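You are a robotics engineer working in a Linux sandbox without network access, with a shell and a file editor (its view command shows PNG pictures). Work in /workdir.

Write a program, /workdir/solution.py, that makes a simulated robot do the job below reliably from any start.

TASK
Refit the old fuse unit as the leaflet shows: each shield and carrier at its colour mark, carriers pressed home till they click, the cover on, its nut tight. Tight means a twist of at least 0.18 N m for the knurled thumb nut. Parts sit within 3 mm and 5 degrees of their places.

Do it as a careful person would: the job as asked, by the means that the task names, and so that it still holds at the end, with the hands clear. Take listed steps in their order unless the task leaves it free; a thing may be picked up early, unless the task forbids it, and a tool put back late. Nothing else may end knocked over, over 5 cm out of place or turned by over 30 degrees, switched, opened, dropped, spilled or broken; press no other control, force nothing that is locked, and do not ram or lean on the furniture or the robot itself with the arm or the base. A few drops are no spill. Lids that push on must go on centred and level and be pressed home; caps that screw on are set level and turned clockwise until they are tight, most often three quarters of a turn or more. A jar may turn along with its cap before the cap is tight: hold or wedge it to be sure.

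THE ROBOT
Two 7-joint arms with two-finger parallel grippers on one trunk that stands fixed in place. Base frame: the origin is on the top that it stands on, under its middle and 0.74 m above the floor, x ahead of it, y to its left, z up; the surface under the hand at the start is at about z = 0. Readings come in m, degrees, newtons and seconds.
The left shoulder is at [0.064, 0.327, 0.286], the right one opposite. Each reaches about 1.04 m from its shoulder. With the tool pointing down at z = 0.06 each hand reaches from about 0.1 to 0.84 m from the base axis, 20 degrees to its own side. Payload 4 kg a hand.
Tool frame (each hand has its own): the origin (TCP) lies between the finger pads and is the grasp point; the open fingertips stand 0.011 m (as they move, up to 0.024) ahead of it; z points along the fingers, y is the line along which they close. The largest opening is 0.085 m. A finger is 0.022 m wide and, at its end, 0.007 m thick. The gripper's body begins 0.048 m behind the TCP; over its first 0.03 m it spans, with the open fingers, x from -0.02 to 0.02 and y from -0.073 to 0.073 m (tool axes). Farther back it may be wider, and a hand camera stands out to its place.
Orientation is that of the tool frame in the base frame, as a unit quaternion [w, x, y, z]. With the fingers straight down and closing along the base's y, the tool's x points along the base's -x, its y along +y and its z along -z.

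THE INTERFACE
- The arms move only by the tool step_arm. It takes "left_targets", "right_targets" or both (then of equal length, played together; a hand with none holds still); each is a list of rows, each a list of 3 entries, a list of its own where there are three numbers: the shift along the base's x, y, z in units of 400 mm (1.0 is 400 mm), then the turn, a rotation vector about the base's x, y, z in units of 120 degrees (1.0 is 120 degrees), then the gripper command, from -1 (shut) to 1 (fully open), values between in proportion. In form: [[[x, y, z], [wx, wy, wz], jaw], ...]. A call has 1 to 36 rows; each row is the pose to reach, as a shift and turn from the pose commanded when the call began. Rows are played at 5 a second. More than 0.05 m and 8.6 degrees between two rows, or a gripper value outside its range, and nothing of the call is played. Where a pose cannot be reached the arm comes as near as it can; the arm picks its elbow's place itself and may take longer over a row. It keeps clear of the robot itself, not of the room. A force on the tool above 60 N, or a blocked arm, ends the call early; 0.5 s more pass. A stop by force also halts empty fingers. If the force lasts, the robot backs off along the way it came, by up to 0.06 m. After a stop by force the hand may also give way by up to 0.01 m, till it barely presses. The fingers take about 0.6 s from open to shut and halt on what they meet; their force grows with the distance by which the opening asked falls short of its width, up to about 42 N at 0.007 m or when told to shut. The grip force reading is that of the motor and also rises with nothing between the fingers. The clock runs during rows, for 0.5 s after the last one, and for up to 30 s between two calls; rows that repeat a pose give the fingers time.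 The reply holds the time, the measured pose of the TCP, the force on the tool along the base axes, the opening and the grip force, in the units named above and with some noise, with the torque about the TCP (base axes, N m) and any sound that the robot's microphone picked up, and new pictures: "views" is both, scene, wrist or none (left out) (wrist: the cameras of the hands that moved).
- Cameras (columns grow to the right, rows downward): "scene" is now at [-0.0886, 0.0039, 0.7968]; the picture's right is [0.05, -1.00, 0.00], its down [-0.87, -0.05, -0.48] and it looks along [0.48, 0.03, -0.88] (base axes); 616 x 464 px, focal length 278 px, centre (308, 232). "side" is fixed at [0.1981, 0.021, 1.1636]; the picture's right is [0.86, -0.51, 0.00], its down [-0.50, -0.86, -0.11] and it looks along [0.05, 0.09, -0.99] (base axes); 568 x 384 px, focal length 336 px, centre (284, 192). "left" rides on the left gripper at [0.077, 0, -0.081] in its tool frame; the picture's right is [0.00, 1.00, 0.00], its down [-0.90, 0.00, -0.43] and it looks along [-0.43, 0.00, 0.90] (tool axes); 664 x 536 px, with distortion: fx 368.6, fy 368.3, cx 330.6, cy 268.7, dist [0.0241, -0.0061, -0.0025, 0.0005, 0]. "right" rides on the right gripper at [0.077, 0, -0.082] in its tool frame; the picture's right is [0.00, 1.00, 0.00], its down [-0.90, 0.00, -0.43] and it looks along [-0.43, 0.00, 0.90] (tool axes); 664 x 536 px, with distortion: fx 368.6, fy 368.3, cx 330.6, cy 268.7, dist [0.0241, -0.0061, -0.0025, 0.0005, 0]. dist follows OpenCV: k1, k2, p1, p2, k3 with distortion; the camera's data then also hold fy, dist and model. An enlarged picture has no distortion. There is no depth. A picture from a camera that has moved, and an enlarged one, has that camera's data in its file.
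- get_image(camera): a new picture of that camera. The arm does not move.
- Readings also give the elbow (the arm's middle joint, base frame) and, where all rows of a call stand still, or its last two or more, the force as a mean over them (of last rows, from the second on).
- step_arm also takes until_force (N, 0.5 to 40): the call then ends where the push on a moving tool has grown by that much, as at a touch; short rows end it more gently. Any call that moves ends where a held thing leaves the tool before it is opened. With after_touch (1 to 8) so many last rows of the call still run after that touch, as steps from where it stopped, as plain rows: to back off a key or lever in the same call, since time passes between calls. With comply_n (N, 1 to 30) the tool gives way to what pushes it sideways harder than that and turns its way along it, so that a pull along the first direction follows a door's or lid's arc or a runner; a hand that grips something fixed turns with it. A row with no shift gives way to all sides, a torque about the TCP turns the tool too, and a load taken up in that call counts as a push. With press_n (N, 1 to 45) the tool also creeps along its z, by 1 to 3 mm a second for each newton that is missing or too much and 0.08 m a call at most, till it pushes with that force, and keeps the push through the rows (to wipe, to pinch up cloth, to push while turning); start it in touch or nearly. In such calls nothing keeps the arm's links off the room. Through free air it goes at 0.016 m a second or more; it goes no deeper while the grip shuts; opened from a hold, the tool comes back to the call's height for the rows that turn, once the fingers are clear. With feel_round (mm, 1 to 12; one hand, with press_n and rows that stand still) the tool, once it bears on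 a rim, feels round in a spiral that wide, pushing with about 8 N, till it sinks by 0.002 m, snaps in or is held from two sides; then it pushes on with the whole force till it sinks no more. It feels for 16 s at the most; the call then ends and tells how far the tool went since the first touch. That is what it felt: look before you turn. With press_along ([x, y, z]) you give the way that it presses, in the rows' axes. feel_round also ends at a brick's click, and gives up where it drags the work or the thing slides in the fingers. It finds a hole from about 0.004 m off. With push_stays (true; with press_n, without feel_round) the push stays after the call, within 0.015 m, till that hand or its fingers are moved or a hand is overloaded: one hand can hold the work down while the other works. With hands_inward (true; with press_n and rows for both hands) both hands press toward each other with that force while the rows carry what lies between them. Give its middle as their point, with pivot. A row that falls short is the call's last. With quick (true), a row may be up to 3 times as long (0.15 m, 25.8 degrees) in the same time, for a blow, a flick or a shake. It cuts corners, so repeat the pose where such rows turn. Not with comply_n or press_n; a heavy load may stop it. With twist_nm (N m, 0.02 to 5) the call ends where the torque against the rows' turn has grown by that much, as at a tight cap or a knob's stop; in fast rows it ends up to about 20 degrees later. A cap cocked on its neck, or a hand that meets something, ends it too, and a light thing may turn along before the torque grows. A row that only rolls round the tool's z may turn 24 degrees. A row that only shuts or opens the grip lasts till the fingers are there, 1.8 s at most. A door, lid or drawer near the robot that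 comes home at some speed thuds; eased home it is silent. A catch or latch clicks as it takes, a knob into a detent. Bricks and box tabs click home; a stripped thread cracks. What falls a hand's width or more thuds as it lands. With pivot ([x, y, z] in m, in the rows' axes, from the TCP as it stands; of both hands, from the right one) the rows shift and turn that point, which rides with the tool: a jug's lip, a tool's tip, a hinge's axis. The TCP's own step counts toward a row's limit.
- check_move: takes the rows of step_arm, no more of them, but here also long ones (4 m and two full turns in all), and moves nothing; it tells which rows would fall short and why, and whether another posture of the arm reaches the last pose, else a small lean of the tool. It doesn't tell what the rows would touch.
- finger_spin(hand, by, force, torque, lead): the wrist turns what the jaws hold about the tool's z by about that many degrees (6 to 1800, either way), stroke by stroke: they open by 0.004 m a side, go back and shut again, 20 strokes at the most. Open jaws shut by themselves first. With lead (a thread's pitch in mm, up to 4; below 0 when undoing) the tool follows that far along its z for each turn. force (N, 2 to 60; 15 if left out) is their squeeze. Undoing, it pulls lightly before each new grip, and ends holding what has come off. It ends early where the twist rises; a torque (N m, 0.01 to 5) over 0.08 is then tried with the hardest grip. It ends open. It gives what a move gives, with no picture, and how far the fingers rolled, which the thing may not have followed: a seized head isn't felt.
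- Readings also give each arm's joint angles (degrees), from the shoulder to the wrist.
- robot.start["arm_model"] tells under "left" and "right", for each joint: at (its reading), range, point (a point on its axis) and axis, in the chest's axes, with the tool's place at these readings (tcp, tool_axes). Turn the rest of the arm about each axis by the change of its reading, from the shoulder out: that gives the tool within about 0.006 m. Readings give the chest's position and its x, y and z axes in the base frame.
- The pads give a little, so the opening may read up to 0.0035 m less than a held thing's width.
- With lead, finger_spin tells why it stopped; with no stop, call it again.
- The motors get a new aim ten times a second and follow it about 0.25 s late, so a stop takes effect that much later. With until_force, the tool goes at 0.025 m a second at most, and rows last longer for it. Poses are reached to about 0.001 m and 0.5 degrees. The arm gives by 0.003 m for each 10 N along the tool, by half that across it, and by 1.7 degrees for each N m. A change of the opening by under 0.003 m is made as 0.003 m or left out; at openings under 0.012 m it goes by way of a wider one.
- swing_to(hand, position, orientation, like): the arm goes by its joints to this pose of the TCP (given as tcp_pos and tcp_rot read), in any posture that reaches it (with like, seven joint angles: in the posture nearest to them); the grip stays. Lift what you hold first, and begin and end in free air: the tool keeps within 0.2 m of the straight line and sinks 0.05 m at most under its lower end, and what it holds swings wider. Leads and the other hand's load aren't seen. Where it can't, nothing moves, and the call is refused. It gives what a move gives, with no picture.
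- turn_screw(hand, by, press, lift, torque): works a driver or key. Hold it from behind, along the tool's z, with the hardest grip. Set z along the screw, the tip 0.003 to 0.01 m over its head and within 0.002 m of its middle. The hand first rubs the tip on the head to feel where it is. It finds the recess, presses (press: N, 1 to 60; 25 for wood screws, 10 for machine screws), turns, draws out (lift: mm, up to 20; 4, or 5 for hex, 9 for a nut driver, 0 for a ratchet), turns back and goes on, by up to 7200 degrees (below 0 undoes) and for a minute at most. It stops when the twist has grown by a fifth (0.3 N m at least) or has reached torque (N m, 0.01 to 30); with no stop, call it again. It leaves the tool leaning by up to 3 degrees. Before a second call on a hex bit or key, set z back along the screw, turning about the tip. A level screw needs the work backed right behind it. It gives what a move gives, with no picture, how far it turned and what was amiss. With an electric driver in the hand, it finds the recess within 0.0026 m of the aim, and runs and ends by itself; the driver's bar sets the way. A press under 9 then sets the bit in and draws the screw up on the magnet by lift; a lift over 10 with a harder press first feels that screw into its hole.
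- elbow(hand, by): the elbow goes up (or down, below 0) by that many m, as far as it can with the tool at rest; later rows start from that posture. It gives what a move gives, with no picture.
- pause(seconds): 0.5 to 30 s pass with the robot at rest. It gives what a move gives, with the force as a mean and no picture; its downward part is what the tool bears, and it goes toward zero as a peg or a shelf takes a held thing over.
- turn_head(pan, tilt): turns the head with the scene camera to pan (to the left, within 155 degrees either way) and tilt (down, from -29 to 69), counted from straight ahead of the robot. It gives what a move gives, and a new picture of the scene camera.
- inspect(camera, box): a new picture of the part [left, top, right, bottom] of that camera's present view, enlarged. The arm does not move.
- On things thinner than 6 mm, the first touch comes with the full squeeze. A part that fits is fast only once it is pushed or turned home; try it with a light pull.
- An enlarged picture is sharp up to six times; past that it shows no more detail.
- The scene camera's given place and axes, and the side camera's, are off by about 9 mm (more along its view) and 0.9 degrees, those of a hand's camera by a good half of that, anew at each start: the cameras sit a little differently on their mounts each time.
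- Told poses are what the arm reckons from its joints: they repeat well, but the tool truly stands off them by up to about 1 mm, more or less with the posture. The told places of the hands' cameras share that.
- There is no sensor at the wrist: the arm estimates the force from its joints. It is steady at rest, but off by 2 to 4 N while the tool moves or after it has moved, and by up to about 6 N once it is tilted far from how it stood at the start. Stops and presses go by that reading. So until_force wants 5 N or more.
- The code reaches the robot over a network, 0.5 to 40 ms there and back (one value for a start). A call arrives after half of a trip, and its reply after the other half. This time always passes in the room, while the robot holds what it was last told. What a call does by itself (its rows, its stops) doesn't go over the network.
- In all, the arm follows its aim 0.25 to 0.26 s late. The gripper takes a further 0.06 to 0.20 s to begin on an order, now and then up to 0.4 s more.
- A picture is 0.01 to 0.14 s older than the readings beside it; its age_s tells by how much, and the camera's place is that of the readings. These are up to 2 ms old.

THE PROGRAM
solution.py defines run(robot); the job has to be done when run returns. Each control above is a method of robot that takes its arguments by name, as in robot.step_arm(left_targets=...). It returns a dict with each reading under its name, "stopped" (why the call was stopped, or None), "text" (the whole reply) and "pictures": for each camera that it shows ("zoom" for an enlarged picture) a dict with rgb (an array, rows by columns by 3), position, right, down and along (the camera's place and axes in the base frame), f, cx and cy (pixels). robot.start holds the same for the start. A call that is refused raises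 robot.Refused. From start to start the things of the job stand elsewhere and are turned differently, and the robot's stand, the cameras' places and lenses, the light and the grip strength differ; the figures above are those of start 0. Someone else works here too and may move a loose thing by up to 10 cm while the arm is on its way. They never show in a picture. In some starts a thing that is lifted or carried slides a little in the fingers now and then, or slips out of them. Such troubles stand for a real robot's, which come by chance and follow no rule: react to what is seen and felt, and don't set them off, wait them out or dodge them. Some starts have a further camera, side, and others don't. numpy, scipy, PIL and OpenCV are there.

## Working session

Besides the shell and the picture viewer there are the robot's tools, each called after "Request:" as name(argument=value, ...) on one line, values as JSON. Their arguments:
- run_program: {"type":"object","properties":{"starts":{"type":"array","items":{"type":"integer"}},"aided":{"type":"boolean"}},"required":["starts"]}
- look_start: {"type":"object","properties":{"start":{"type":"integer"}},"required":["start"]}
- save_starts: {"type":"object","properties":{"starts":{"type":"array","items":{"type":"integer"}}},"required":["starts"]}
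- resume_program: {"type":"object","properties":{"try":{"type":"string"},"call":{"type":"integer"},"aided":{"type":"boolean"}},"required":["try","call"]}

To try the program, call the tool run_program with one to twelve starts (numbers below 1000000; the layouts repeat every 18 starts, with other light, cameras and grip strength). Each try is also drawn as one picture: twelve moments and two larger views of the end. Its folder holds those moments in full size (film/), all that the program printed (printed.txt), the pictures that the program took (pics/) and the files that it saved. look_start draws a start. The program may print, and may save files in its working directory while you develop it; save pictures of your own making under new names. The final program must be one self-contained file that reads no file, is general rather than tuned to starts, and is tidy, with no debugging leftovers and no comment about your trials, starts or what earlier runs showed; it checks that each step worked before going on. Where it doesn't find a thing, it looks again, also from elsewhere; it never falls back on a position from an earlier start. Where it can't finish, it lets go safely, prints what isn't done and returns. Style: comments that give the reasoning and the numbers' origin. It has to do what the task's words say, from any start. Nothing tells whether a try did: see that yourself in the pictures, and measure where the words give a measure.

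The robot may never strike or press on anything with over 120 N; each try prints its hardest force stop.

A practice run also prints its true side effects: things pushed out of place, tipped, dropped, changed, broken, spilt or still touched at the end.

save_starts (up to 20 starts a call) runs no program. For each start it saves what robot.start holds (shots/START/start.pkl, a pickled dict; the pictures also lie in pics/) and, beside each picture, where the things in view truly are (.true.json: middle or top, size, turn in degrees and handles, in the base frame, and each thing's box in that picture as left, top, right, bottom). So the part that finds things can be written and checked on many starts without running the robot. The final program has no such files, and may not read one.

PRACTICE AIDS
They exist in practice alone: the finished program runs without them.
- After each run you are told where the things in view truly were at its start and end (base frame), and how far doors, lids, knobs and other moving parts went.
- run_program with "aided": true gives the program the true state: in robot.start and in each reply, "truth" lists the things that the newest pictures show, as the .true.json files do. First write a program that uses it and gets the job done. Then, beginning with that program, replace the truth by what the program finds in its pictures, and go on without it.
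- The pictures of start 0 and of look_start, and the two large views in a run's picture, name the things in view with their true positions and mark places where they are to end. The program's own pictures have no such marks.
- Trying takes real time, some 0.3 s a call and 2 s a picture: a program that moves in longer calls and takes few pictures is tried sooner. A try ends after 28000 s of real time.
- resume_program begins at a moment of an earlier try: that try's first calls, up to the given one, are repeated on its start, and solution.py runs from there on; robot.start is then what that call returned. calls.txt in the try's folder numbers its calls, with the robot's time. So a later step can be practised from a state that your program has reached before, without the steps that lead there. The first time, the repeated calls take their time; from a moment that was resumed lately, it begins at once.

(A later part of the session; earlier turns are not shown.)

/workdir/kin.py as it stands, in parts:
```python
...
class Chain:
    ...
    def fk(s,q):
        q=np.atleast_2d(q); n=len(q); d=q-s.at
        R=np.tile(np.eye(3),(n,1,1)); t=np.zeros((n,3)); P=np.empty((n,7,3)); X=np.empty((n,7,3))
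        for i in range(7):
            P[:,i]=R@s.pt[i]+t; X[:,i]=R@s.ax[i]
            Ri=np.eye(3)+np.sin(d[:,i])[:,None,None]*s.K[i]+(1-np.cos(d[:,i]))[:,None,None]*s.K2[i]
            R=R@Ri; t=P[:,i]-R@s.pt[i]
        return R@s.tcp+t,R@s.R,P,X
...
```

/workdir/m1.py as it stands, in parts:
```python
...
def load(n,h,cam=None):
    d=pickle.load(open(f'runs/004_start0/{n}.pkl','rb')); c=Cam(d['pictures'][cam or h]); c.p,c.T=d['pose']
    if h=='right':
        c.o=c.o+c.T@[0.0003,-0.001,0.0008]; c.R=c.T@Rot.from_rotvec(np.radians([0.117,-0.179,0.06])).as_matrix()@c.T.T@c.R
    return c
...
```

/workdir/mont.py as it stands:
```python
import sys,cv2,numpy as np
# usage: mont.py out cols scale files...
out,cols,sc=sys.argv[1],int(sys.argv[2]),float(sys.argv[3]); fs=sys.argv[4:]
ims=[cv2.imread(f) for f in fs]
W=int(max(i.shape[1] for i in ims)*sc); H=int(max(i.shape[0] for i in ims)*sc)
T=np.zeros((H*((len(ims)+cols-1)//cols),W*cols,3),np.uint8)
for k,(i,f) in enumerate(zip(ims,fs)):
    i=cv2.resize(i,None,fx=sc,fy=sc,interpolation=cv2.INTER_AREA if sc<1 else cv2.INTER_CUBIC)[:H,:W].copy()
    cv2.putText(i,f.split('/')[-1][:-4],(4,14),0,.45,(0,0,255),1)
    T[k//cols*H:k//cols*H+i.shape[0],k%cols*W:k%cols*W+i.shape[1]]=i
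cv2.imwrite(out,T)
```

View /workdir/v/a.png

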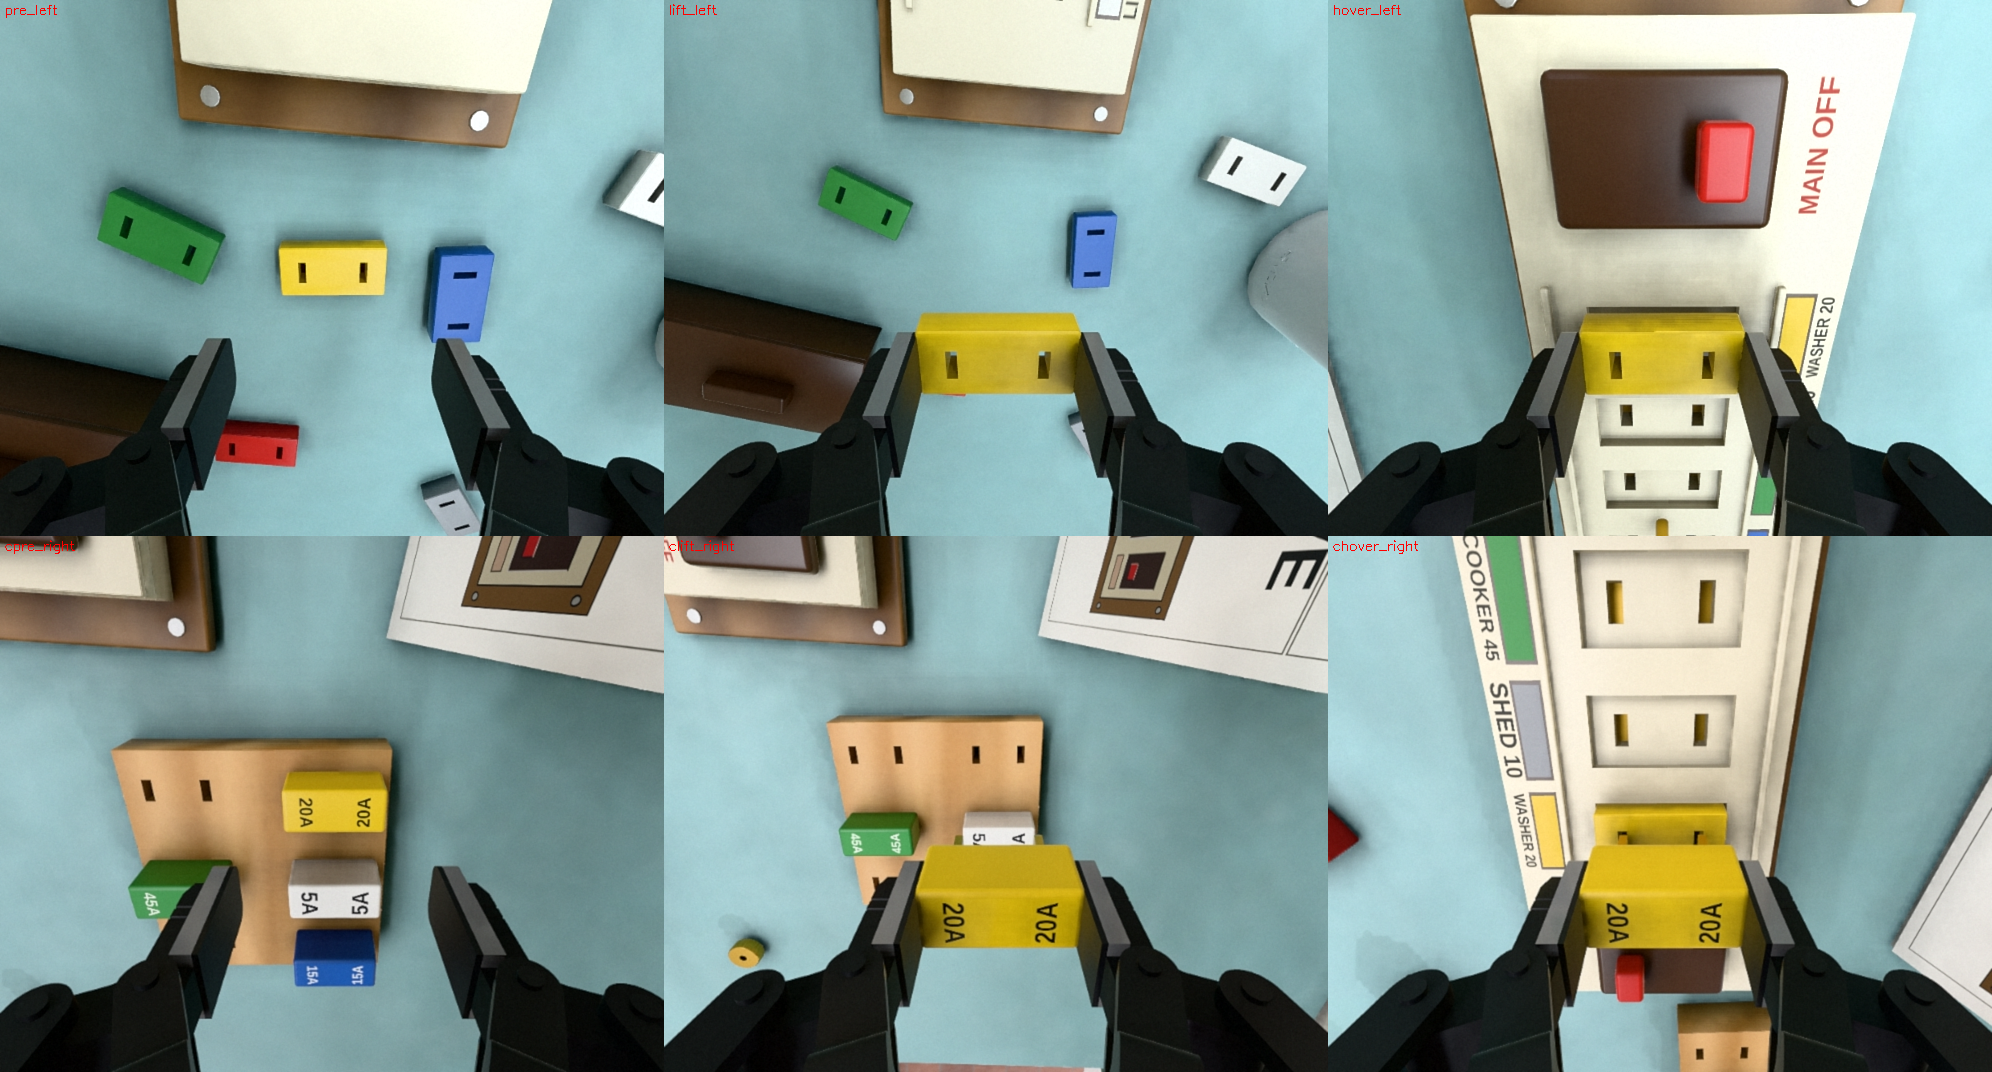

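View /workdir/v/b.png

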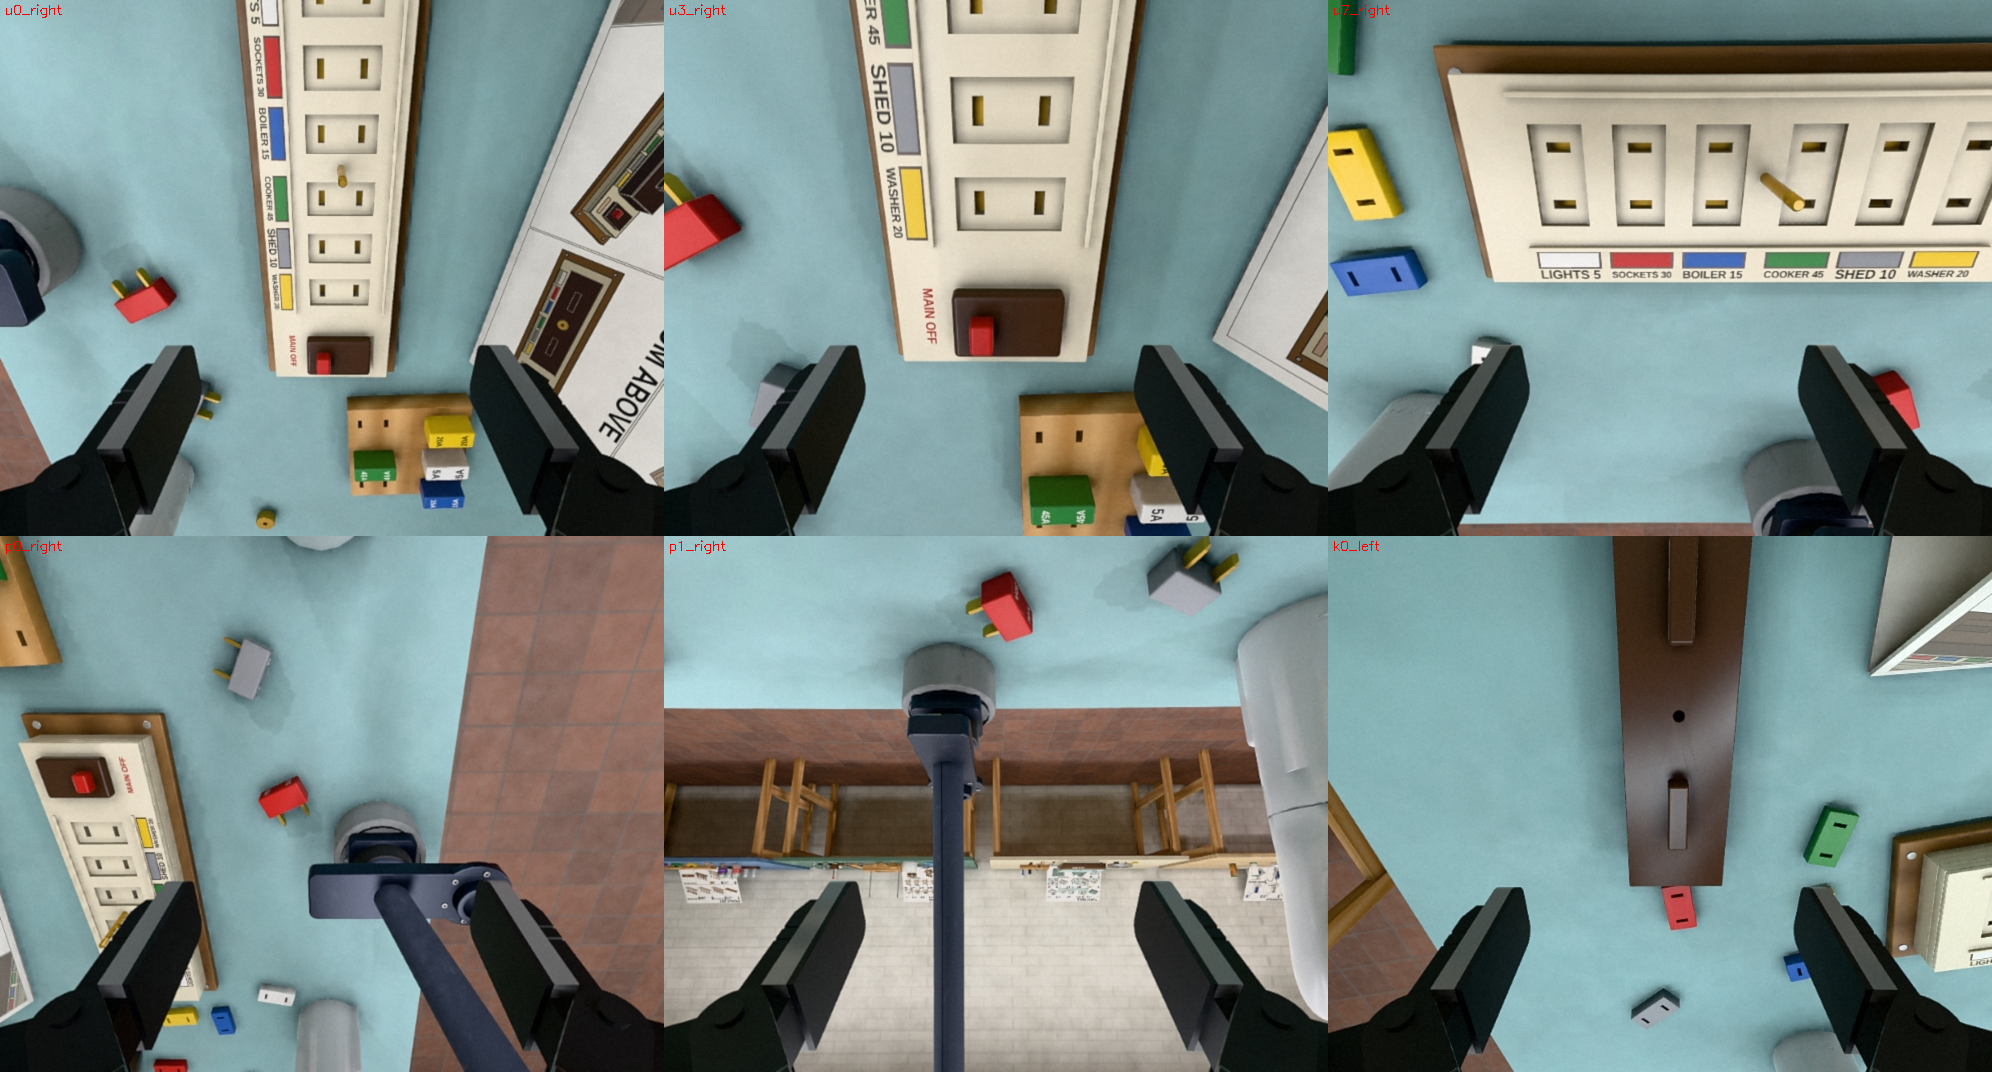

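Request:
save_starts(starts=[18,19,20,21,22,23,24,25,26,27,28,29,30,31,32,33,34,35])

```text
shots/18: start.pkl, pics/000_scene.true.json, pics/000_right.true.json, pics/000_left.true.json, pics/000_side.true.json
shots/19: start.pkl, pics/000_scene.true.json, pics/000_right.true.json, pics/000_left.true.json, pics/000_side.true.json
shots/20: start.pkl, pics/000_scene.true.json, pics/000_right.true.json, pics/000_left.true.json, pics/000_side.true.json
shots/21: start.pkl, pics/000_scene.true.json, pics/000_right.true.json, pics/000_left.true.json, pics/000_side.true.json
shots/22: start.pkl, pics/000_scene.true.json, pics/000_right.true.json, pics/000_left.true.json, pics/000_side.true.json
shots/23: start.pkl, pics/000_scene.true.json, pics/000_right.true.json, pics/000_left.true.json, pics/000_side.true.json
shots/24: start.pkl, pics/000_scene.true.json, pics/000_right.true.json, pics/000_left.true.json, pics/000_side.true.json
shots/25: start.pkl, pics/000_scene.true.json, pics/000_right.true.json, pics/000_left.true.json, pics/000_side.true.json
shots/26: start.pkl, pics/000_scene.true.json, pics/000_right.true.json, pics/000_left.true.json, pics/000_side.true.json
shots/27: start.pkl, pics/000_scene.true.json, pics/000_right.true.json, pics/000_left.true.json, pics/000_side.true.json
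shots/28: start.pkl, pics/000_scene.true.json, pics/000_right.true.json, pics/000_left.true.json, pics/000_side.true.json
shots/29: start.pkl, pics/000_scene.true.json, pics/000_right.true.json, pics/000_left.true.json, pics/000_side.true.json
shots/30: start.pkl, pics/000_scene.true.json, pics/000_right.true.json, pics/000_left.true.json, pics/000_side.true.json
shots/31: start.pkl, pics/000_scene.true.json, pics/000_right.true.json, pics/000_left.true.json, pics/000_side.true.json
shots/32: start.pkl, pics/000_scene.true.json, pics/000_right.true.json, pics/000_left.true.json, pics/000_side.true.json
shots/33: start.pkl, pics/000_scene.true.json, pics/000_right.true.json, pics/000_left.true.json, pics/000_side.true.json
shots/34: start.pkl, pics/000_scene.true.json, pics/000_right.true.json, pics/000_left.true.json, pics/000_side.true.json
shots/35: start.pkl, pics/000_scene.true.json, pics/000_right.true.json, pics/000_left.true.json, pics/000_side.true.json
```

```bash
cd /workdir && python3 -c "
import pickle,numpy as np
from kin import *
np.set_printoptions(precision=3,suppress=True,linewidth=200)
for s in range(0,18,3):
    d=pickle.load(open(f'shots/{s}/start.pkl','rb'))
    print(s,d['left_joint angles'],d['right_joint angles'],d['left_tcp_pos'],d['right_tcp_pos'],d['chest position'])
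for h in ('left','right'):
    c=Chain(d,h); print(np.degrees(c.lim).T, c.S,c.L,c.sign,c.R0)
    p,R,P,X=c.fk(np.zeros(7)); print(P[0])
print([k for k in d]); print({k:v for k,v in d['pictures']['left'].items() if k!='rgb'})
"; cat shots/0/pics/000_left.true.json | head -c 900
```

```text
0 [126.8, -40.9, 73.8, 84.5, 40.6, 104.7, 134.4] [4.0, 22.3, -36.3, 83.8, 13.3, 78.3, 139.0] [0.439, 0.3206, 0.3825] [0.4445, -0.1188, 0.3048] [0.0002, 0.0, 0.2859]
3 [130.9, -37.1, 78.4, 103.6, 36.3, 85.9, 121.7] [17.7, 22.8, -21.4, 79.3, 8.3, 79.5, 141.1] [0.3915, 0.2414, 0.2972] [0.4508, -0.0869, 0.3083] [-0.0002, 0.0001, 0.2855]
6 [24.8, 12.5, -17.7, 87.2, 3.7, 80.9, 137.5] [-39.8, 33.8, -75.9, 92.3, 33.2, 80.3, 140.2] [0.3664, 0.0826, 0.3384] [0.4647, -0.2818, 0.2795] [0.0001, 0.0001, 0.2857]
9 [-14.9, 15.2, 31.1, 79.4, -7.8, 87.5, -134.6] [52.1, 26.3, 2.4, 75.2, -1.1, 78.4, 130.2] [0.3935, 0.5845, 0.3668] [0.3727, 0.0544, 0.2905] [0.0001, 0.0, 0.2857]
12 [26.9, 39.2, -14.4, 48.7, 9.0, 92.7, 142.3] [108.2, -31.5, 62.1, 98.2, 27.8, 96.9, 133.7] [0.5436, 0.0173, 0.3206] [0.3466, -0.3019, 0.3788] [-0.0002, -0.0001, 0.2857]
15 [46.2, 36.9, 3.9, 39.5, -2.4, 103.7, 136.3] [-20.4, 3.4, 16.5, 88.6, -1.1, 88.1, -143.1] [0.4552, -0.0648, 0.3866] [0.3391, -0.5276, 0.3856] [0.0, 0.0002, 0.2859]
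[[-175. -126. -175.    2. -175. -117. -175.]
 [ 175.  126.  175.  145.  175.  117.  175.]] [0.06  0.33  0.286] (np.float64(0.4207496509301884), np.float64(0.3144002876447932), np.float64(0.309499992692178)) [-1.  1.  1.  1.  1.  1.  1.] [[-1. -0.  0.]
 [ 0. -1.  0.]
 [ 0.  0.  1.]]
[[0.06  0.33  0.158]
 [0.06  0.336 0.286]
 [0.06  0.342 0.496]
 [0.06  0.335 0.707]
 [0.06  0.329 0.915]
 [0.06  0.329 1.021]
 [0.06  0.329 1.189]]
[[-175. -126. -175.    2. -175. -117. -175.]
 [ 175.  126.  175.  145.  175.  117.  175.]] [ 0.06  -0.33   0.286] (np.float64(0.42076917785647056), np.float64(0.3143718237779295), np.float64(0.309501392272991)) [ 1.  1. -1.  1. -1.  1. -1.] [[-1. -0.  0.]
 [ 0. -1. -0.]
 [ 0. -0.  1.]]
[[ 0.06  -0.33   0.158]
 [ 0.06  -0.335  0.286]
 [ 0.06  -0.342  0.496]
 [ 0.06  -0.335  0.707]
 [ 0.06  -0.329  0.915]
 [ 0.06  -0.329  1.021]
 [ 0.06  -0.328  1.189]]
['stopped', 'text', 'time_s', 'left_tcp_pos', 'left_tcp_rot', 'left_ft_force', 'left_torque', 'left_gripper_width', 'left_grip_force', 'left_joint angles', 'left_elbow', 'right_tcp_pos', 'right_tcp_rot', 'right_ft_force', 'right_torque', 'right_gripper_width', 'right_grip_force', 'right_joint angles', 'right_elbow', 'chest position', 'chest axes', 'head pan, tilt', 'pictures', 'arm_model']
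{'position': array([ 0.379, -0.065,  0.468]), 'right': array([-0.001,  1.   ,  0.001]), 'down': array([0.903, 0.   , 0.43 ]), 'along': array([ 0.43 ,  0.002, -0.903]), 'f': 368.6, 'cx': 330.6, 'cy': 268.7, 'fy': 368.3, 'dist': array([ 0.024, -0.006, -0.003,  0.001,  0.   ]), 'model': 'radial', 'age_s': 0.084}
{"time_s": 0.0, "things": [{"name": "fuse shield", "centre": [0.135, 0.265, 0.006], "size": [0.026, 0.052, 0.012], "yaw": -104.0, "tilt": 0, "foot_top_z": [0.0, 0.012]}, {"name": "fuse shield", "centre": [0.326, 0.444, 0.006], "size": [0.026, 0.052, 0.012], "yaw": -92.0, "tilt": 0, "foot_top_z": [0.0, 0.012], "box": [430, 27, 465, 85]}, {"name": "fuse shield", "centre": [0.221, 0.324, 0.006], "size": [0.026, 0.052, 0.012], "yaw": -173.0, "tilt": 0, "foot_top_z": [0.0, 0.012]}, {"name": "fuse shield", "centre": [0.371, 0.304, 0.006], "size": [0.026, 0.052, 0.012], "yaw": -113.0, "tilt": 0, "foot_top_z": [0.0, 0.012], "box": [298, 75, 337, 132]}, {"name": "fuse shield", "centre": [0.186, 0.497, 0.006], "size": [0.026, 0.052, 0.012], "yaw": -147.0, "tilt": 0, "foot_top_z": [0.0, 0.012]}, {"name": "fuse shield", "centre": [0.288, 0.314, 0.006], "size": [0.026, 0.052, 0.012], "yaw": -85.0, "t
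```

```bash
cd /workdir && python3 -c "
import pickle,numpy as np,glob
np.set_printoptions(precision=7,suppress=True,linewidth=200)
for f in ['runs/002_start0/unit.pkl','runs/002_start0/leaf.pkl','runs/002_start0/n1z.pkl','runs/004_start0/sc.pkl','runs/006_start0/hover.pkl']:
    d=pickle.load(open(f,'rb'))
    for c,p in d['pictures'].items(): print(f,c,p['rgb'].shape,{k:v for k,v in p.items() if k!='rgb'})
    print(d.keys())
d=pickle.load(open('shots/9/start.pkl','rb')); print(d['left_tcp_rot'],d['left_tcp_pos'],d['pictures']['left']['position'])
for s in range(36):
    d=pickle.load(open(f'shots/{s}/start.pkl','rb')); P=d['pictures']; print(s,P['scene']['rgb'].shape,round(P['scene']['f']),P['left']['rgb'].shape,round(P['left']['f']),P['right']['rgb'].shape,round(P['right']['f']),d['head pan, tilt'],end=' ;')
"; grep -n inspect runs/002_start0/solution.py; python3 mont.py v/a.png 2 1 runs/002_start0/unit_zoom.png runs/004_start0/sc2_scene.png
```

```text
runs/002_start0/unit.pkl zoom (464, 616, 3) {'position': array([-0.0886,  0.0039,  0.7968]), 'right': array([ 0.0547, -0.9985,  0.    ]), 'down': array([-0.8746, -0.0479, -0.4825]), 'along': array([ 0.4818,  0.0264, -0.8759]), 'f': 1221.2, 'cx': 352.0, 'cy': 174.8, 'age_s': 0.135}
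dict_keys(['stopped', 'text', '4.40 times; it has an f, cx and cy of its own', 'truth', 'pictures'])
runs/002_start0/leaf.pkl zoom (464, 616, 3) {'position': array([-0.0886,  0.0039,  0.7968]), 'right': array([ 0.0546, -0.9985,  0.    ]), 'down': array([-0.8746, -0.0479, -0.4825]), 'along': array([ 0.4818,  0.0264, -0.8759]), 'f': 1030.2, 'cx': 311.7, 'cy': 527.1, 'age_s': 0.138}
dict_keys(['stopped', 'text', '3.71 times; it has an f, cx and cy of its own', 'truth', 'pictures'])
runs/002_start0/n1z.pkl zoom (536, 664, 3) {'position': array([ 0.1528, -0.219 ,  0.178 ]), 'right': array([0.0009, 1.    , 0.0005]), 'down': array([ 0.9039, -0.0009,  0.4277]), 'along': array([ 0.4277,  0.0001, -0.9039]), 'f': 1240.9, 'cx': 334.1, 'cy': 464.4, 'age_s': 0.114}
dict_keys(['stopped', 'text', '3.37 times; it has an f, cx and cy of its own', 'truth', 'pictures'])
runs/004_start0/sc.pkl scene (464, 616, 3) {'position': array([-0.0993, -0.0001,  0.7881]), 'right': array([-0.0008, -1.    ,  0.    ]), 'down': array([-0.9317,  0.0007, -0.3633]), 'along': array([ 0.3633, -0.0003, -0.9317]), 'f': 277.5, 'cx': 308.0, 'cy': 232.0, 'age_s': 0.112}
dict_keys(['stopped', 'text', 'time_s', 'left_tcp_pos', 'left_tcp_rot', 'left_ft_force', 'left_torque', 'left_gripper_width', 'left_grip_force', 'left_joint angles', 'left_elbow', 'right_tcp_pos', 'right_tcp_rot', 'right_ft_force', 'right_torque', 'right_gripper_width', 'right_grip_force', 'right_joint angles', 'right_elbow', 'chest position', 'chest axes', 'head pan, tilt', 'pictures'])
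runs/006_start0/hover.pkl left (536, 664, 3) {'position': array([ 0.2952, -0.11  ,  0.1523]), 'right': array([-1.    ,  0.0009,  0.0028]), 'down': array([0.0021, 0.9028, 0.43  ]), 'along': array([-0.0021,  0.43  , -0.9028]), 'f': 368.6, 'cx': 330.6, 'cy': 268.7, 'fy': 368.3, 'dist': array([ 0.0241, -0.0061, -0.0025,  0.0005,  0.    ]), 'model': 'radial', 'age_s': 0.127}
dict_keys(['stopped', 'text', 'taken', 'pictures', 'pose', 'width'])
[0.0, 0.001, 1.0, 0.0] [0.3935, 0.5845, 0.3668] [0.3164 0.5844 0.4479]
0 (464, 616, 3) 278 (536, 664, 3) 369 (536, 664, 3) 369 [3.1, 61.2] ;1 (464, 616, 3) 306 (536, 664, 3) 369 (536, 664, 3) 369 [13.8, 62.9] ;2 (464, 616, 3) 316 (536, 664, 3) 369 (536, 664, 3) 369 [-16.8, 63.5] ;3 (464, 616, 3) 243 (536, 664, 3) 369 (536, 664, 3) 369 [5.1, 63.0] ;4 (464, 616, 3) 247 (536, 664, 3) 369 (536, 664, 3) 369 [12.6, 60.9] ;5 (464, 616, 3) 294 (536, 664, 3) 369 (536, 664, 3) 369 [-28.4, 64.1] ;6 (464, 616, 3) 287 (536, 664, 3) 369 (536, 664, 3) 369 [-14.4, 68.7] ;7 (464, 616, 3) 299 (536, 664, 3) 369 (536, 664, 3) 369 [-20.0, 65.0] ;8 (464, 616, 3) 318 (536, 664, 3) 369 (536, 664, 3) 369 [17.7, 61.2] ;9 (464, 616, 3) 231 (536, 664, 3) 369 (536, 664, 3) 369 [35.6, 67.1] ;10 (464, 616, 3) 246 (536, 664, 3) 369 (536, 664, 3) 369 [-15.0, 64.1] ;11 (464, 616, 3) 243 (536, 664, 3) 369 (536, 664, 3) 369 [-21.5, 63.6] ;12 (464, 616, 3) 266 (536, 664, 3) 369 (536, 664, 3) 369 [-19.9, 64.7] ;13 (464, 616, 3) 248 (536, 664, 3) 369 (536, 664, 3) 369 [-8.7, 65.4] ;14 (464, 616, 3) 320 (536, 664, 3) 369 (536, 664, 3) 369 [13.7, 64.4] ;15 (464, 616, 3) 319 (536, 664, 3) 369 (536, 664, 3) 369 [-22.4, 60.5] ;16 (464, 616, 3) 313 (536, 664, 3) 369 (536, 664, 3) 369 [-5.7, 67.1] ;17 (464, 616, 3) 255 (536, 664, 3) 369 (536, 664, 3) 369 [7.2, 59.5] ;18 (464, 616, 3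) 271 (536, 664, 3) 369 (536, 664, 3) 369 [4.1, 61.6] ;19 (464, 616, 3) 247 (536, 664, 3) 369 (536, 664, 3) 369 [13.4, 63.3] ;20 (464, 616, 3) 269 (536, 664, 3) 369 (536, 664, 3) 369 [-12.8, 62.7] ;21 (464, 616, 3) 246 (536, 664, 3) 369 (536, 664, 3) 369 [-4.6, 65.2] ;22 (464, 616, 3) 258 (536, 664, 3) 369 (536, 664, 3) 369 [20.0, 61.6] ;23 (464, 616, 3) 258 (536, 664, 3) 369 (536, 664, 3) 369 [-22.6, 64.4] ;24 (464, 616, 3) 232 (536, 664, 3) 369 (536, 664, 3) 369 [-7.2, 67.9] ;25 (464, 616, 3) 290 (536, 664, 3) 369 (536, 664, 3) 369 [-15.1, 62.3] ;26 (464, 616, 3) 306 (536, 664, 3) 369 (536, 664, 3) 369 [19.4, 66.3] ;27 (464, 616, 3) 289 (536, 664, 3) 369 (536, 664, 3) 369 [26.8, 57.5] ;28 (464, 616, 3) 279 (536, 664, 3) 369 (536, 664, 3) 369 [-11.4, 66.3] ;29 (464, 616, 3) 229 (536, 664, 3) 369 (536, 664, 3) 369 [-34.8, 61.4] ;30 (464, 616, 3) 252 (536, 664, 3) 369 (536, 664, 3) 369 [-23.5, 62.6] ;31 (464, 616, 3) 285 (536, 664, 3) 369 (536, 664, 3) 369 [-17.9, 68.8] ;32 (464, 616, 3) 284 (536, 664, 3) 369 (536, 664, 3) 369 [16.9, 68.5] ;33 (464, 616, 3) 281 (536, 664, 3) 369 (536, 664, 3) 369 [-20.7, 60.1] ;34 (464, 616, 3) 308 (536, 664, 3) 369 (536, 664, 3) 369 [-2.3, 63.1] ;35 (464, 616, 3) 298 (536, 664, 3) 369 (536, 664, 3) 369 [3.2, 60.6] ;31:    b.save('leaf',robot.inspect(camera='scene',box=[232,90,382,215]))
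32:    b.save('leaf1',robot.inspect(camera='scene',box=[235,105,310,165]))
33:    b.save('leaf2',robot.inspect(camera='scene',box=[300,105,375,165]))
34:    b.save('leaf3',robot.inspect(camera='scene',box=[235,145,310,205]))
35:    b.save('leaf4',robot.inspect(camera='scene',box=[300,150,375,210]))
36:    b.save('unit',robot.inspect(camera='scene',box=[228,205,368,285]))
41:    r=robot.inspect(camera='right',box=[230,150,430,310]); print(r['text'],{k:v for k,v in r['pictures']['zoom'].items() if k!='rgb'})
49:    b.save('n1z',robot.inspect(camera='right',box=[250,130,410,290]))
```

View /workdir/v/a.png

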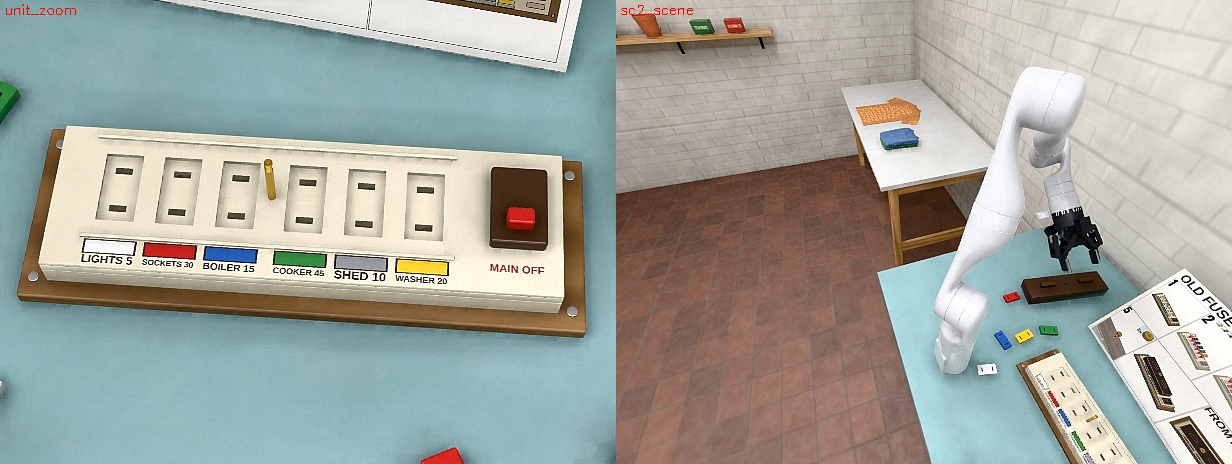

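```bash
mkdir -p /workdir/src && cd /workdir && cat > src/a_geometry.py <<'E'
"""Refit the old fuse unit: six shields, six carriers, the cover, then the thumb nut.

The head camera gives the overview. Each hand camera is calibrated on the unit, finds a
part once more just before it is gripped, and measures the held part against its seat.
A part that cannot go straight to its seat (it lies on its side, or too near an arm's foot,
or out of reach of the arm that reaches the seat) is first stood upright on a free spot.
Every step is checked by touch and by sight, and repeated from what is then seen.

Poses are 4 x 4 matrices in the base frame, in metres and radians.
"""
import itertools
import math
from dataclasses import dataclass, field
from functools import cached_property

import cv2
import numpy as np
from scipy.sparse.csgraph import dijkstra
from scipy.spatial.transform import Rotation

MM = 0.001
DEG = math.pi / 180
UP = np.array([0.0, 0.0, 1.0])


class Setback(Exception):
    """A step did not work; the caller recovers, looks again and tries anew."""


# ---------------------------------------------------------------------------- geometry

def frame(position=(0, 0, 0), turn=(0, 0, 0)):
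    """The pose with this position and this rotation vector."""
    pose = np.eye(4)
    pose[:3, :3] = cv2.Rodrigues(np.array(turn, float))[0]
    pose[:3, 3] = position
    return pose


def frame_of(position, x_axis, z_axis):
    """The pose with this z axis, and with its x axis as near to the given one as can be."""
    z_axis = normed(z_axis)
    y_axis = normed(np.cross(z_axis, x_axis))
    pose = np.eye(4)
    pose[:3] = np.column_stack([np.cross(y_axis, z_axis), y_axis, z_axis, position])
    return pose


def yawed(angle, position=(0, 0, 0)):
    return frame(position, (0, 0, angle))


def raised(pose, height):
    return frame((0, 0, height)) @ pose


def inverse(pose):
    return np.linalg.inv(pose)


def carried(pose, points):
    """Points given in a pose's own frame, in the frame that the pose is given in."""
    return np.asarray(points) @ pose[:3, :3].T + pose[:3, 3]


def normed(vectors):
    return np.asarray(vectors) / (np.linalg.norm(vectors, axis=-1, keepdims=True) + 1e-12)


def rotation_vector(pose):
    return Rotation.from_matrix(pose[:3, :3]).as_rotvec()


def apart(first, second):
    """The distance and the angle between two poses."""
    step = inverse(first) @ second
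    return np.linalg.norm(step[:3, 3]), np.linalg.norm(rotation_vector(step))


def circle(sides):
    angles = np.arange(sides) * 2 * math.pi / sides
    return np.column_stack([np.cos(angles), np.sin(angles)])


SQUARE = np.array([[1.0, 1.0], [-1.0, 1.0], [-1.0, -1.0], [1.0, -1.0]])


@dataclass(eq=False)
class Solid:
    """A box, or a cylinder along its own z, by its middle and its half sizes."""
    pose: np.ndarray
    half: np.ndarray
    cylinder: bool = False

    def at(self, pose):
        return Solid(pose @ self.pose, self.half, self.cylinder)

    def grown(self, margin):
        return Solid(self.pose, self.half + margin, self.cylinder)

    @property
    def rim(self):
        return (circle(20) if self.cylinder else SQUARE) * self.half[:2]

    @property
    def corners(self):
        levels = [np.column_stack([self.rim, np.full(len(self.rim), z)])
                  for z in (-self.half[2], self.half[2])]
        return carried(self.pose, np.vstack(levels))

    def distance(self, points):
        """How far points lie from the surface; below zero inside."""
        beyond = np.abs((points - self.pose[:3, 3]) @ self.pose[:3, :3])
        if self.cylinder:
            beyond[..., 0] = np.hypot(beyond[..., 0], beyond[..., 1])
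            beyond[..., 1] = -1
        beyond -= self.half
        return np.linalg.norm(np.maximum(beyond, 0), axis=-1) + np.minimum(beyond.max(-1), 0)

    def hides(self, eye, points):
        """Which points the solid (a cylinder counts as its box) hides from the eye."""
        start = (eye - self.pose[:3, 3]) @ self.pose[:3, :3]
        rays = (points - eye) @ self.pose[:3, :3] + 1e-12
        cuts = np.stack([(-self.half - start) / rays, (self.half - start) / rays])
        enter, leave = cuts.min(0).max(-1), cuts.max(0).min(-1)
        return (enter < leave) & (enter < 1) & (enter > 0)

    def balls(self):
        """Rows of x, y, z, radius that stand for the solid: balls inside it, and its corners."""
        radius = self.half.min()
        spans = [np.linspace(radius - half, half - radius, 1 + math.ceil((half / radius - 1) * 1.5))
                 for half in self.half]
        middles = carried(self.pose, list(itertools.product(*spans)))
        corners = self.corners[::2 if self.cylinder else 1]
        return np.vstack([np.column_stack([middles, np.full(len(middles), radius)]),
                          np.column_stack([corners, np.zeros(len(corners))])])


def box(x, y, z, cylinder=False):
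    """A solid from its spans along x, y and z, in millimetres."""
    spans = np.array([x, y, z], float) * MM
    return Solid(frame(spans.mean(1)), np.abs(spans[:, 1] - spans[:, 0]) / 2, cylinder)


def post(radius, z):
    """An upright cylinder round the z axis, in millimetres."""
    return box((-radius, radius), (-radius, radius), z, cylinder=True)


def rod(start, end, radius):
    """A cylinder between two points, in metres."""
    axis = np.subtract(end, start)
    pose = frame_of(np.add(start, end) / 2, np.eye(3)[np.argmin(np.abs(axis))], axis)
    return Solid(pose, np.array([radius, radius, np.linalg.norm(axis) / 2]), cylinder=True)


def placed(solids, pose, margin=0.0):
    return [solid.at(pose).grown(margin) for solid in solids]


def gaps(balls, solids):
    """For each solid, its least distance to any of the balls."""
    balls = balls.reshape(-1, 4)
    return np.array([(solid.distance(balls[:, :3]) - balls[:, 3]).min() for solid in solids])
E
cat > src/c_arm.py <<'E'


# ---------------------------------------------------------------------------- the arms

FULL_OPENING = 85 * MM
PAD_HALF_WIDTH = 11 * MM


def tip_reach(opening):
    """How far the fingertips stand ahead of the TCP.

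    They swing on a link; this arc gives the stated 11 mm when open and 24 mm at the most.
    """
    return math.sqrt((57.15 * MM) ** 2 - (opening / 2 - 5.4 * MM) ** 2) - 32.5 * MM


def finger_solids(opening):
    """Tips, pads and knuckles in the tool frame: stated sizes, the rest from pictures."""
    tip, inner = tip_reach(opening) / MM, opening / 2 / MM
    return [box((-width, width), (side * inner, side * (inner + thickness)), z)
            for side in (-1, 1)
            for width, thickness, z in ((11, 7, (tip - 7, tip)), (11, 13, (tip - 40, tip - 6)),
                                        (18, 31, (-60, tip - 40)))]


# The gripper's body, its neck, a plug on the neck, the camera and the camera's housing.
PALM = [box((-20, 20), (-73, 73), (-95, -48)), post(42, (-200, -90)),
        box((-53, -30), (-18, 18), (-125, -80)), box((60, 101), (-17, 17), (-118, -77)),
        box((35, 83), (-46, 46), (-186, -138))]
PALM_BALLS = np.vstack([solid.balls() for solid in PALM])

# Upper arm, forearm and wrist run between these joints. The links are 46 mm in radius; the
# rest is for their bends and for the elbow, whose place the arm picks by itself.
LINKS = ((1, 3, 0.068), (3, 5, 0.062), (5, 6, 0.054))


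def hand_balls(opening, load=()):
    """The hand, and the solids that it carries, as balls in the tool frame."""
    return np.vstack([PALM_BALLS] + [solid.balls() for solid in [*finger_solids(opening), *load]])


def balls_at(balls, poses):
    middles = np.einsum("nij,bj->nbi", poses[:, :3, :3], balls[:, :3]) + poses[:, None, :3, 3]
    return np.concatenate([middles, np.broadcast_to(balls[:, 3:], (*middles.shape[:2], 1))], 2)


class Chain:
    """One arm's kinematics from the robot's own arm model. A posture is seven joint angles."""

    def __init__(self, start, side):
        model = start["arm_model"][side]
        axes = np.array(start["chest axes"])
        chest = frame_of(start["chest position"], axes[0], axes[2])
        self.home, self.limits = np.radians(model["at"]), np.radians(model["range"])
        self.points = carried(chest, model["point"])
        self.axes = normed(np.array(model["axis"]) @ chest[:3, :3].T)
        self.tool = chest @ frame_of(model["tcp"], model["tool_axes"][0], model["tool_axes"][2])
        # With all joints at zero the arm stands straight up, which shows its lengths.
        self.upright, joints, axes = (value[0] for value in self.forward(np.zeros(7)))
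        self.signs = np.sign(axes.sum(1))
        self.shoulder = np.array([*joints[0, :2], joints[1, 2]])
        self.lengths = np.diff([*joints[[1, 3, 5], 2], self.upright[2, 3]])

    def forward(self, postures):
        """For each posture the tool's pose, a point on each joint, and each joint's axis."""
        turns = np.atleast_2d(postures) - self.home
        poses = np.tile(np.eye(4), (len(turns), 1, 1))
        joints, axes = np.empty((2, len(turns), 7, 3))
        for index, (point, axis) in enumerate(zip(self.points, self.axes)):
            joints[:, index] = poses[:, :3, :3] @ point + poses[:, :3, 3]
            axes[:, index] = poses[:, :3, :3] @ axis
            step = Rotation.from_rotvec(turns[:, index, None] * axis).as_matrix()
            poses[:, :3, :3] = poses[:, :3, :3] @ step
            poses[:, :3, 3] = joints[:, index] - poses[:, :3, :3] @ point
        return poses @ self.tool, joints, axes

    def follow(self, postures, pose):
        """Bring postures to a near pose with the least joint motion; tell which got there."""
        for _ in range(5):
            poses, joints, axes = self.forward(postures)
            turns = Rotation.from_matrix(pose[:3, :3] @ poses[:, :3, :3].transpose(0, 2, 1))
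            misses = np.hstack([pose[:3, 3] - poses[:, :3, 3], 0.3 * turns.as_rotvec()])
            rates = np.concatenate([np.cross(axes, poses[:, None, :3, 3] - joints), 0.3 * axes], 2)
            damped = rates.transpose(0, 2, 1) @ rates + 1e-5 * np.eye(6)
            postures = postures + (rates @ np.linalg.solve(damped, misses[..., None]))[..., 0]
        return postures, np.linalg.norm(misses, axis=1) < 0.2 * MM

    def slack(self, postures):
        """How far the tightest joint is from its limit."""
        return np.minimum(postures - self.limits[:, 0], self.limits[:, 1] - postures).min(-1)

    def postures(self, pose):
        """Postures for a tool pose, with the elbow up or swung aside by up to 60 degrees."""
        upper, fore, hand = self.lengths
        wrist = pose[:3, 3] - hand * pose[:3, 2] - self.shoulder
        span = np.linalg.norm(wrist)
        # The elbow's limit keeps the wrist 0.243 m from the shoulder.
        if not 0.245 < span < upper + fore - 0.01:
            return np.zeros((0, 7))
        above, aside, toward = frame_of((0, 0, 0), UP, wrist)[:3, :3].T
        along = (span ** 2 + upper ** 2 - fore ** 2) / (2 * span)
        swings = np.arange(-60, 61, 20)[:, None] * DEG
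        elbows = along * toward + math.sqrt(upper ** 2 - along ** 2) * (
            np.cos(swings) * above + np.sin(swings) * aside)
        hinges = normed(np.cross(elbows, wrist - elbows))
        first, second = (np.stack([np.cross(hinges, link), hinges, link], 2)
                         for link in (normed(elbows), normed(wrist - elbows)))
        bend = np.full((len(swings), 1), math.acos(first[0, :, 2] @ second[0, :, 2]))
        last = second.transpose(0, 2, 1) @ pose[:3, :3] @ self.upright[:3, :3].T
        found = np.vstack([np.hstack([shoulder, bend, roll])
                           for shoulder in self.ball_joint(first) for roll in self.ball_joint(last)])
        # That ignores the few millimetres of offset between the links; follow() takes them up.
        found, reached = self.follow(found * self.signs, pose)
        found = (found + math.pi) % (2 * math.pi) - math.pi
        return found[reached & (self.slack(found) > 0)]

    @staticmethod
    def ball_joint(turns):
        """The two sets of roll, bend, roll angles that give each rotation."""
        angles = np.column_stack([np.arctan2(turns[:, 1, 2], turns[:, 0, 2]),
                                  np.arccos(np.clip(turns[:, 2, 2], -1, 1)),
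                                  np.arctan2(turns[:, 2, 1], -turns[:, 2, 0])])
        return angles, angles * [1, -1, 1] + [math.pi, 0, math.pi]

    def link_balls(self, joints):
        """The links as balls, for each set of joint points. The shoulder's end is left out."""
        shares = np.linspace(0.3, 1, 6)[:, None]
        links = [np.concatenate([joints[:, [start]] * (1 - shares) + joints[:, [end]] * shares,
                                 np.full((len(joints), len(shares), 1), radius)], 2)
                 for start, end, radius in LINKS]
        return np.concatenate(links, 1)

    def solids(self, posture, opening):
        """The moving part of the arm as solids."""
        pose, joints, _ = (value[0] for value in self.forward(posture))
        links = [rod(joints[start], joints[end], radius).grown(np.array([0, 0, 0.05]))
                 for start, end, radius in LINKS]
        return links + placed(PALM + finger_solids(opening), pose)

    @cached_property
    def foot(self):
        """The column under the shoulder, with the socket block at its back."""
        return placed([post(49, (0, 200)), box((-72, 0), (-40, 40), (0, 90)), post(64, (200, 335))],
                      frame((*self.shoulder[:2], 0)))


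def effort(start, ends):
    """The cost of going from one posture to others; the longest joint travel sets the time."""
    travel = np.abs(ends - start)
    return travel.max(-1) + 0.2 * travel.sum(-1)


class Arm:
    """One arm: its readings, its moves and what it holds."""

    def __init__(self, robot, side):
        self.robot, self.side, self.chain = robot, side, Chain(robot.start, side)
        self.asked_opening = FULL_OPENING
        self.load = None           # the Thing in the fingers
        self.grip = None           # how it is held
        self.correction = None     # from the camera's told place to its true one
        self.read(robot.start)
        # Where the camera sits on the tool, as told; it gives the tool's pose for a picture.
        self.mount = inverse(self.pose) @ camera_pose(robot.start["pictures"][side])

    def read(self, reply):
        w, x, y, z = reply[f"{self.side}_tcp_rot"]
        self.pose = frame(reply[f"{self.side}_tcp_pos"], Rotation.from_quat([x, y, z, w]).as_rotvec())
        self.posture = np.radians(reply[f"{self.side}_joint angles"])
        self.opening = reply[f"{self.side}_gripper_width"]
        self.force = np.array(reply[f"{self.side}_ft_force"])
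        self.torque = np.array(reply[f"{self.side}_torque"])
        self.reply = reply

    def call(self, control, **arguments):
        """Run a control, and raise a Setback if it is refused or if the load is gone after it."""
        try:
            self.read(control(**arguments))
        except self.robot.Refused as reason:
            raise Setback(f"refused: {reason}") from None
        # The pads give by up to 3.5 mm; less than that, and the fingers have shut on nothing.
        if self.load and self.opening < self.grip.width - 5 * MM:
            raise Setback(f"the {self.load} left the fingers")

    def rows(self, steps, **options):
        """Play rows, each a shift and a rotation vector from the pose now commanded."""
        jaw = 2 * self.asked_opening / FULL_OPENING - 1
        rows = [[[float(value) / 0.4 for value in step[:3]],
                 [float(value) / (120 * DEG) for value in step[3:]], float(jaw)] for step in steps]
        self.call(self.robot.step_arm, **{f"{self.side}_targets": rows}, **options)

    def shift(self, offset, turn=(0, 0, 0), stride=25 * MM, **options):
        """Move in a straight line, and rest for a row so that the arm catches up."""
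        count = math.ceil(max(np.linalg.norm(offset) / stride, np.linalg.norm(turn) / (7 * DEG), 1))
        shares = np.append(np.linspace(0, 1, min(count, 35) + 1)[1:], 1)
        self.rows(shares[:, None] * np.append(offset, turn), **options)

    def line(self, pose, **options):
        self.shift(pose[:3, 3] - self.pose[:3, 3], rotation_vector(pose @ inverse(self.pose)), **options)

    def set_fingers(self, opening):
        self.asked_opening = min(opening, FULL_OPENING)
        self.rows(np.zeros((2, 6)))

    def reach(self, pose, rise, balls, solids):
        """Postures `rise` above a pose from which the tool can go straight down to it."""
        levels = np.array([raised(pose, height) for height in np.linspace(rise, 0, 4)])
        if gaps(balls_at(balls, levels), solids).min() < 1.5 * MM:
            return np.zeros((0, 7))
        tops = track = self.chain.postures(levels[0])
        for level in levels:
            if not len(tops):
                break
            track, good = self.chain.follow(track, level)
            # Near a limit the arm would swing its elbow away, or fall short.
            good &= self.chain.slack(track) > 4 * DEG
            links = self.chain.link_balls(self.chain.forward(track)[1])
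            for solid in solids:
                good &= (solid.distance(links[..., :3]) > links[..., 3]).all(1)
            tops, track = tops[good], track[good]
        return tops

    def clearances(self, postures, balls, solids):
        poses, joints, _ = self.chain.forward(postures)
        return np.minimum(gaps(balls_at(balls, poses), solids), gaps(self.chain.link_balls(joints), solids))

    def route(self, goal, balls, solids):
        """Postures that lead to the goal along straight joint lines that are clear of the solids."""
        ends = np.array([self.posture, goal])
        # 12 mm to spare, except round solids that the ends themselves are nearer to.
        wanted = np.minimum(12 * MM, self.clearances(ends, balls, solids) - 1 * MM)

        def clear(start, end):
            count = 2 + int(np.abs(end - start).max() / (2.5 * DEG))
            return (self.clearances(np.linspace(start, end, count), balls, solids) > wanted).all()

        if clear(*ends):
            return [goal]
        # Ways round: the direct way lifted by several heights, and postures scattered about it.
        stops = []
        for posture in np.linspace(*ends, 5):
            pose = self.chain.forward(posture)[0][0]
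            for height in (0.05, 0.12, 0.2, 0.3):
                posture = self.chain.follow(posture, raised(pose, height))[0][0]
                stops.append(posture)
        stops += list(np.random.default_rng(0).normal(np.tile(stops, (3, 1)), 25 * DEG))
        nodes = np.array([*ends, *(stop for stop in stops
                                   if self.chain.slack(stop) > 4 * DEG and clear(stop, stop))])
        costs = effort(nodes[:, None], nodes[None]) + 0.3
        for _ in range(150):
            previous = dijkstra(costs, indices=1, return_predecessors=True)[1]
            if previous[0] < 0:
                break
            path = [0]
            while path[-1] != 1:
                path.append(previous[path[-1]])
            blocked = next((leg for leg in zip(path, path[1:]) if not clear(*nodes[list(leg)])), None)
            if blocked is None:
                return list(nodes[path[1:]])
            costs[blocked] = costs[blocked[::-1]] = np.inf
        raise Setback(f"no free way for the {self.side} arm")

    def swing(self, goal):
        """Go along the straight joint line to a posture."""
        poses = self.chain.forward(np.linspace(self.posture, goal, 15))[0]
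        path = poses[:, :3, 3]
        # swing_to keeps the tool within 0.2 m of the straight line and at most 0.05 m under
        # its lower end. A line that strays farther is halved, so that it is still followed.
        strays = np.linalg.norm(path - np.linspace(path[0], path[-1], 15), axis=1).max() > 0.17
        if strays or path[:, 2].min() < min(path[0, 2], path[-1, 2]) - 0.04:
            self.swing((self.posture + goal) / 2)
            self.swing(goal)
            return
        x, y, z, w = Rotation.from_matrix(poses[-1, :3, :3]).as_quat().tolist()
        self.call(self.robot.swing_to, hand=self.side, position=path[-1].tolist(),
                  orientation=[w, x, y, z], like=np.degrees(goal).tolist())
        distance, angle = apart(self.pose, poses[-1])
        if distance > 10 * MM or angle > 3 * DEG:
            raise Setback(f"the {self.side} arm stopped short")
E
cat > build.py <<'E'
import glob,sys
# usage: build.py [dev.py]  -> solution.py (modules, then optional dev overrides)
src=''.join(open(f).read() for f in sorted(glob.glob('/workdir/src/*.py')))
open('/workdir/prog.py','w').write(src)
open('/workdir/solution.py','w').write(src+''.join('\n\n'+open(f).read() for f in sys.argv[1:]))
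E
```

```text
(no output)
```

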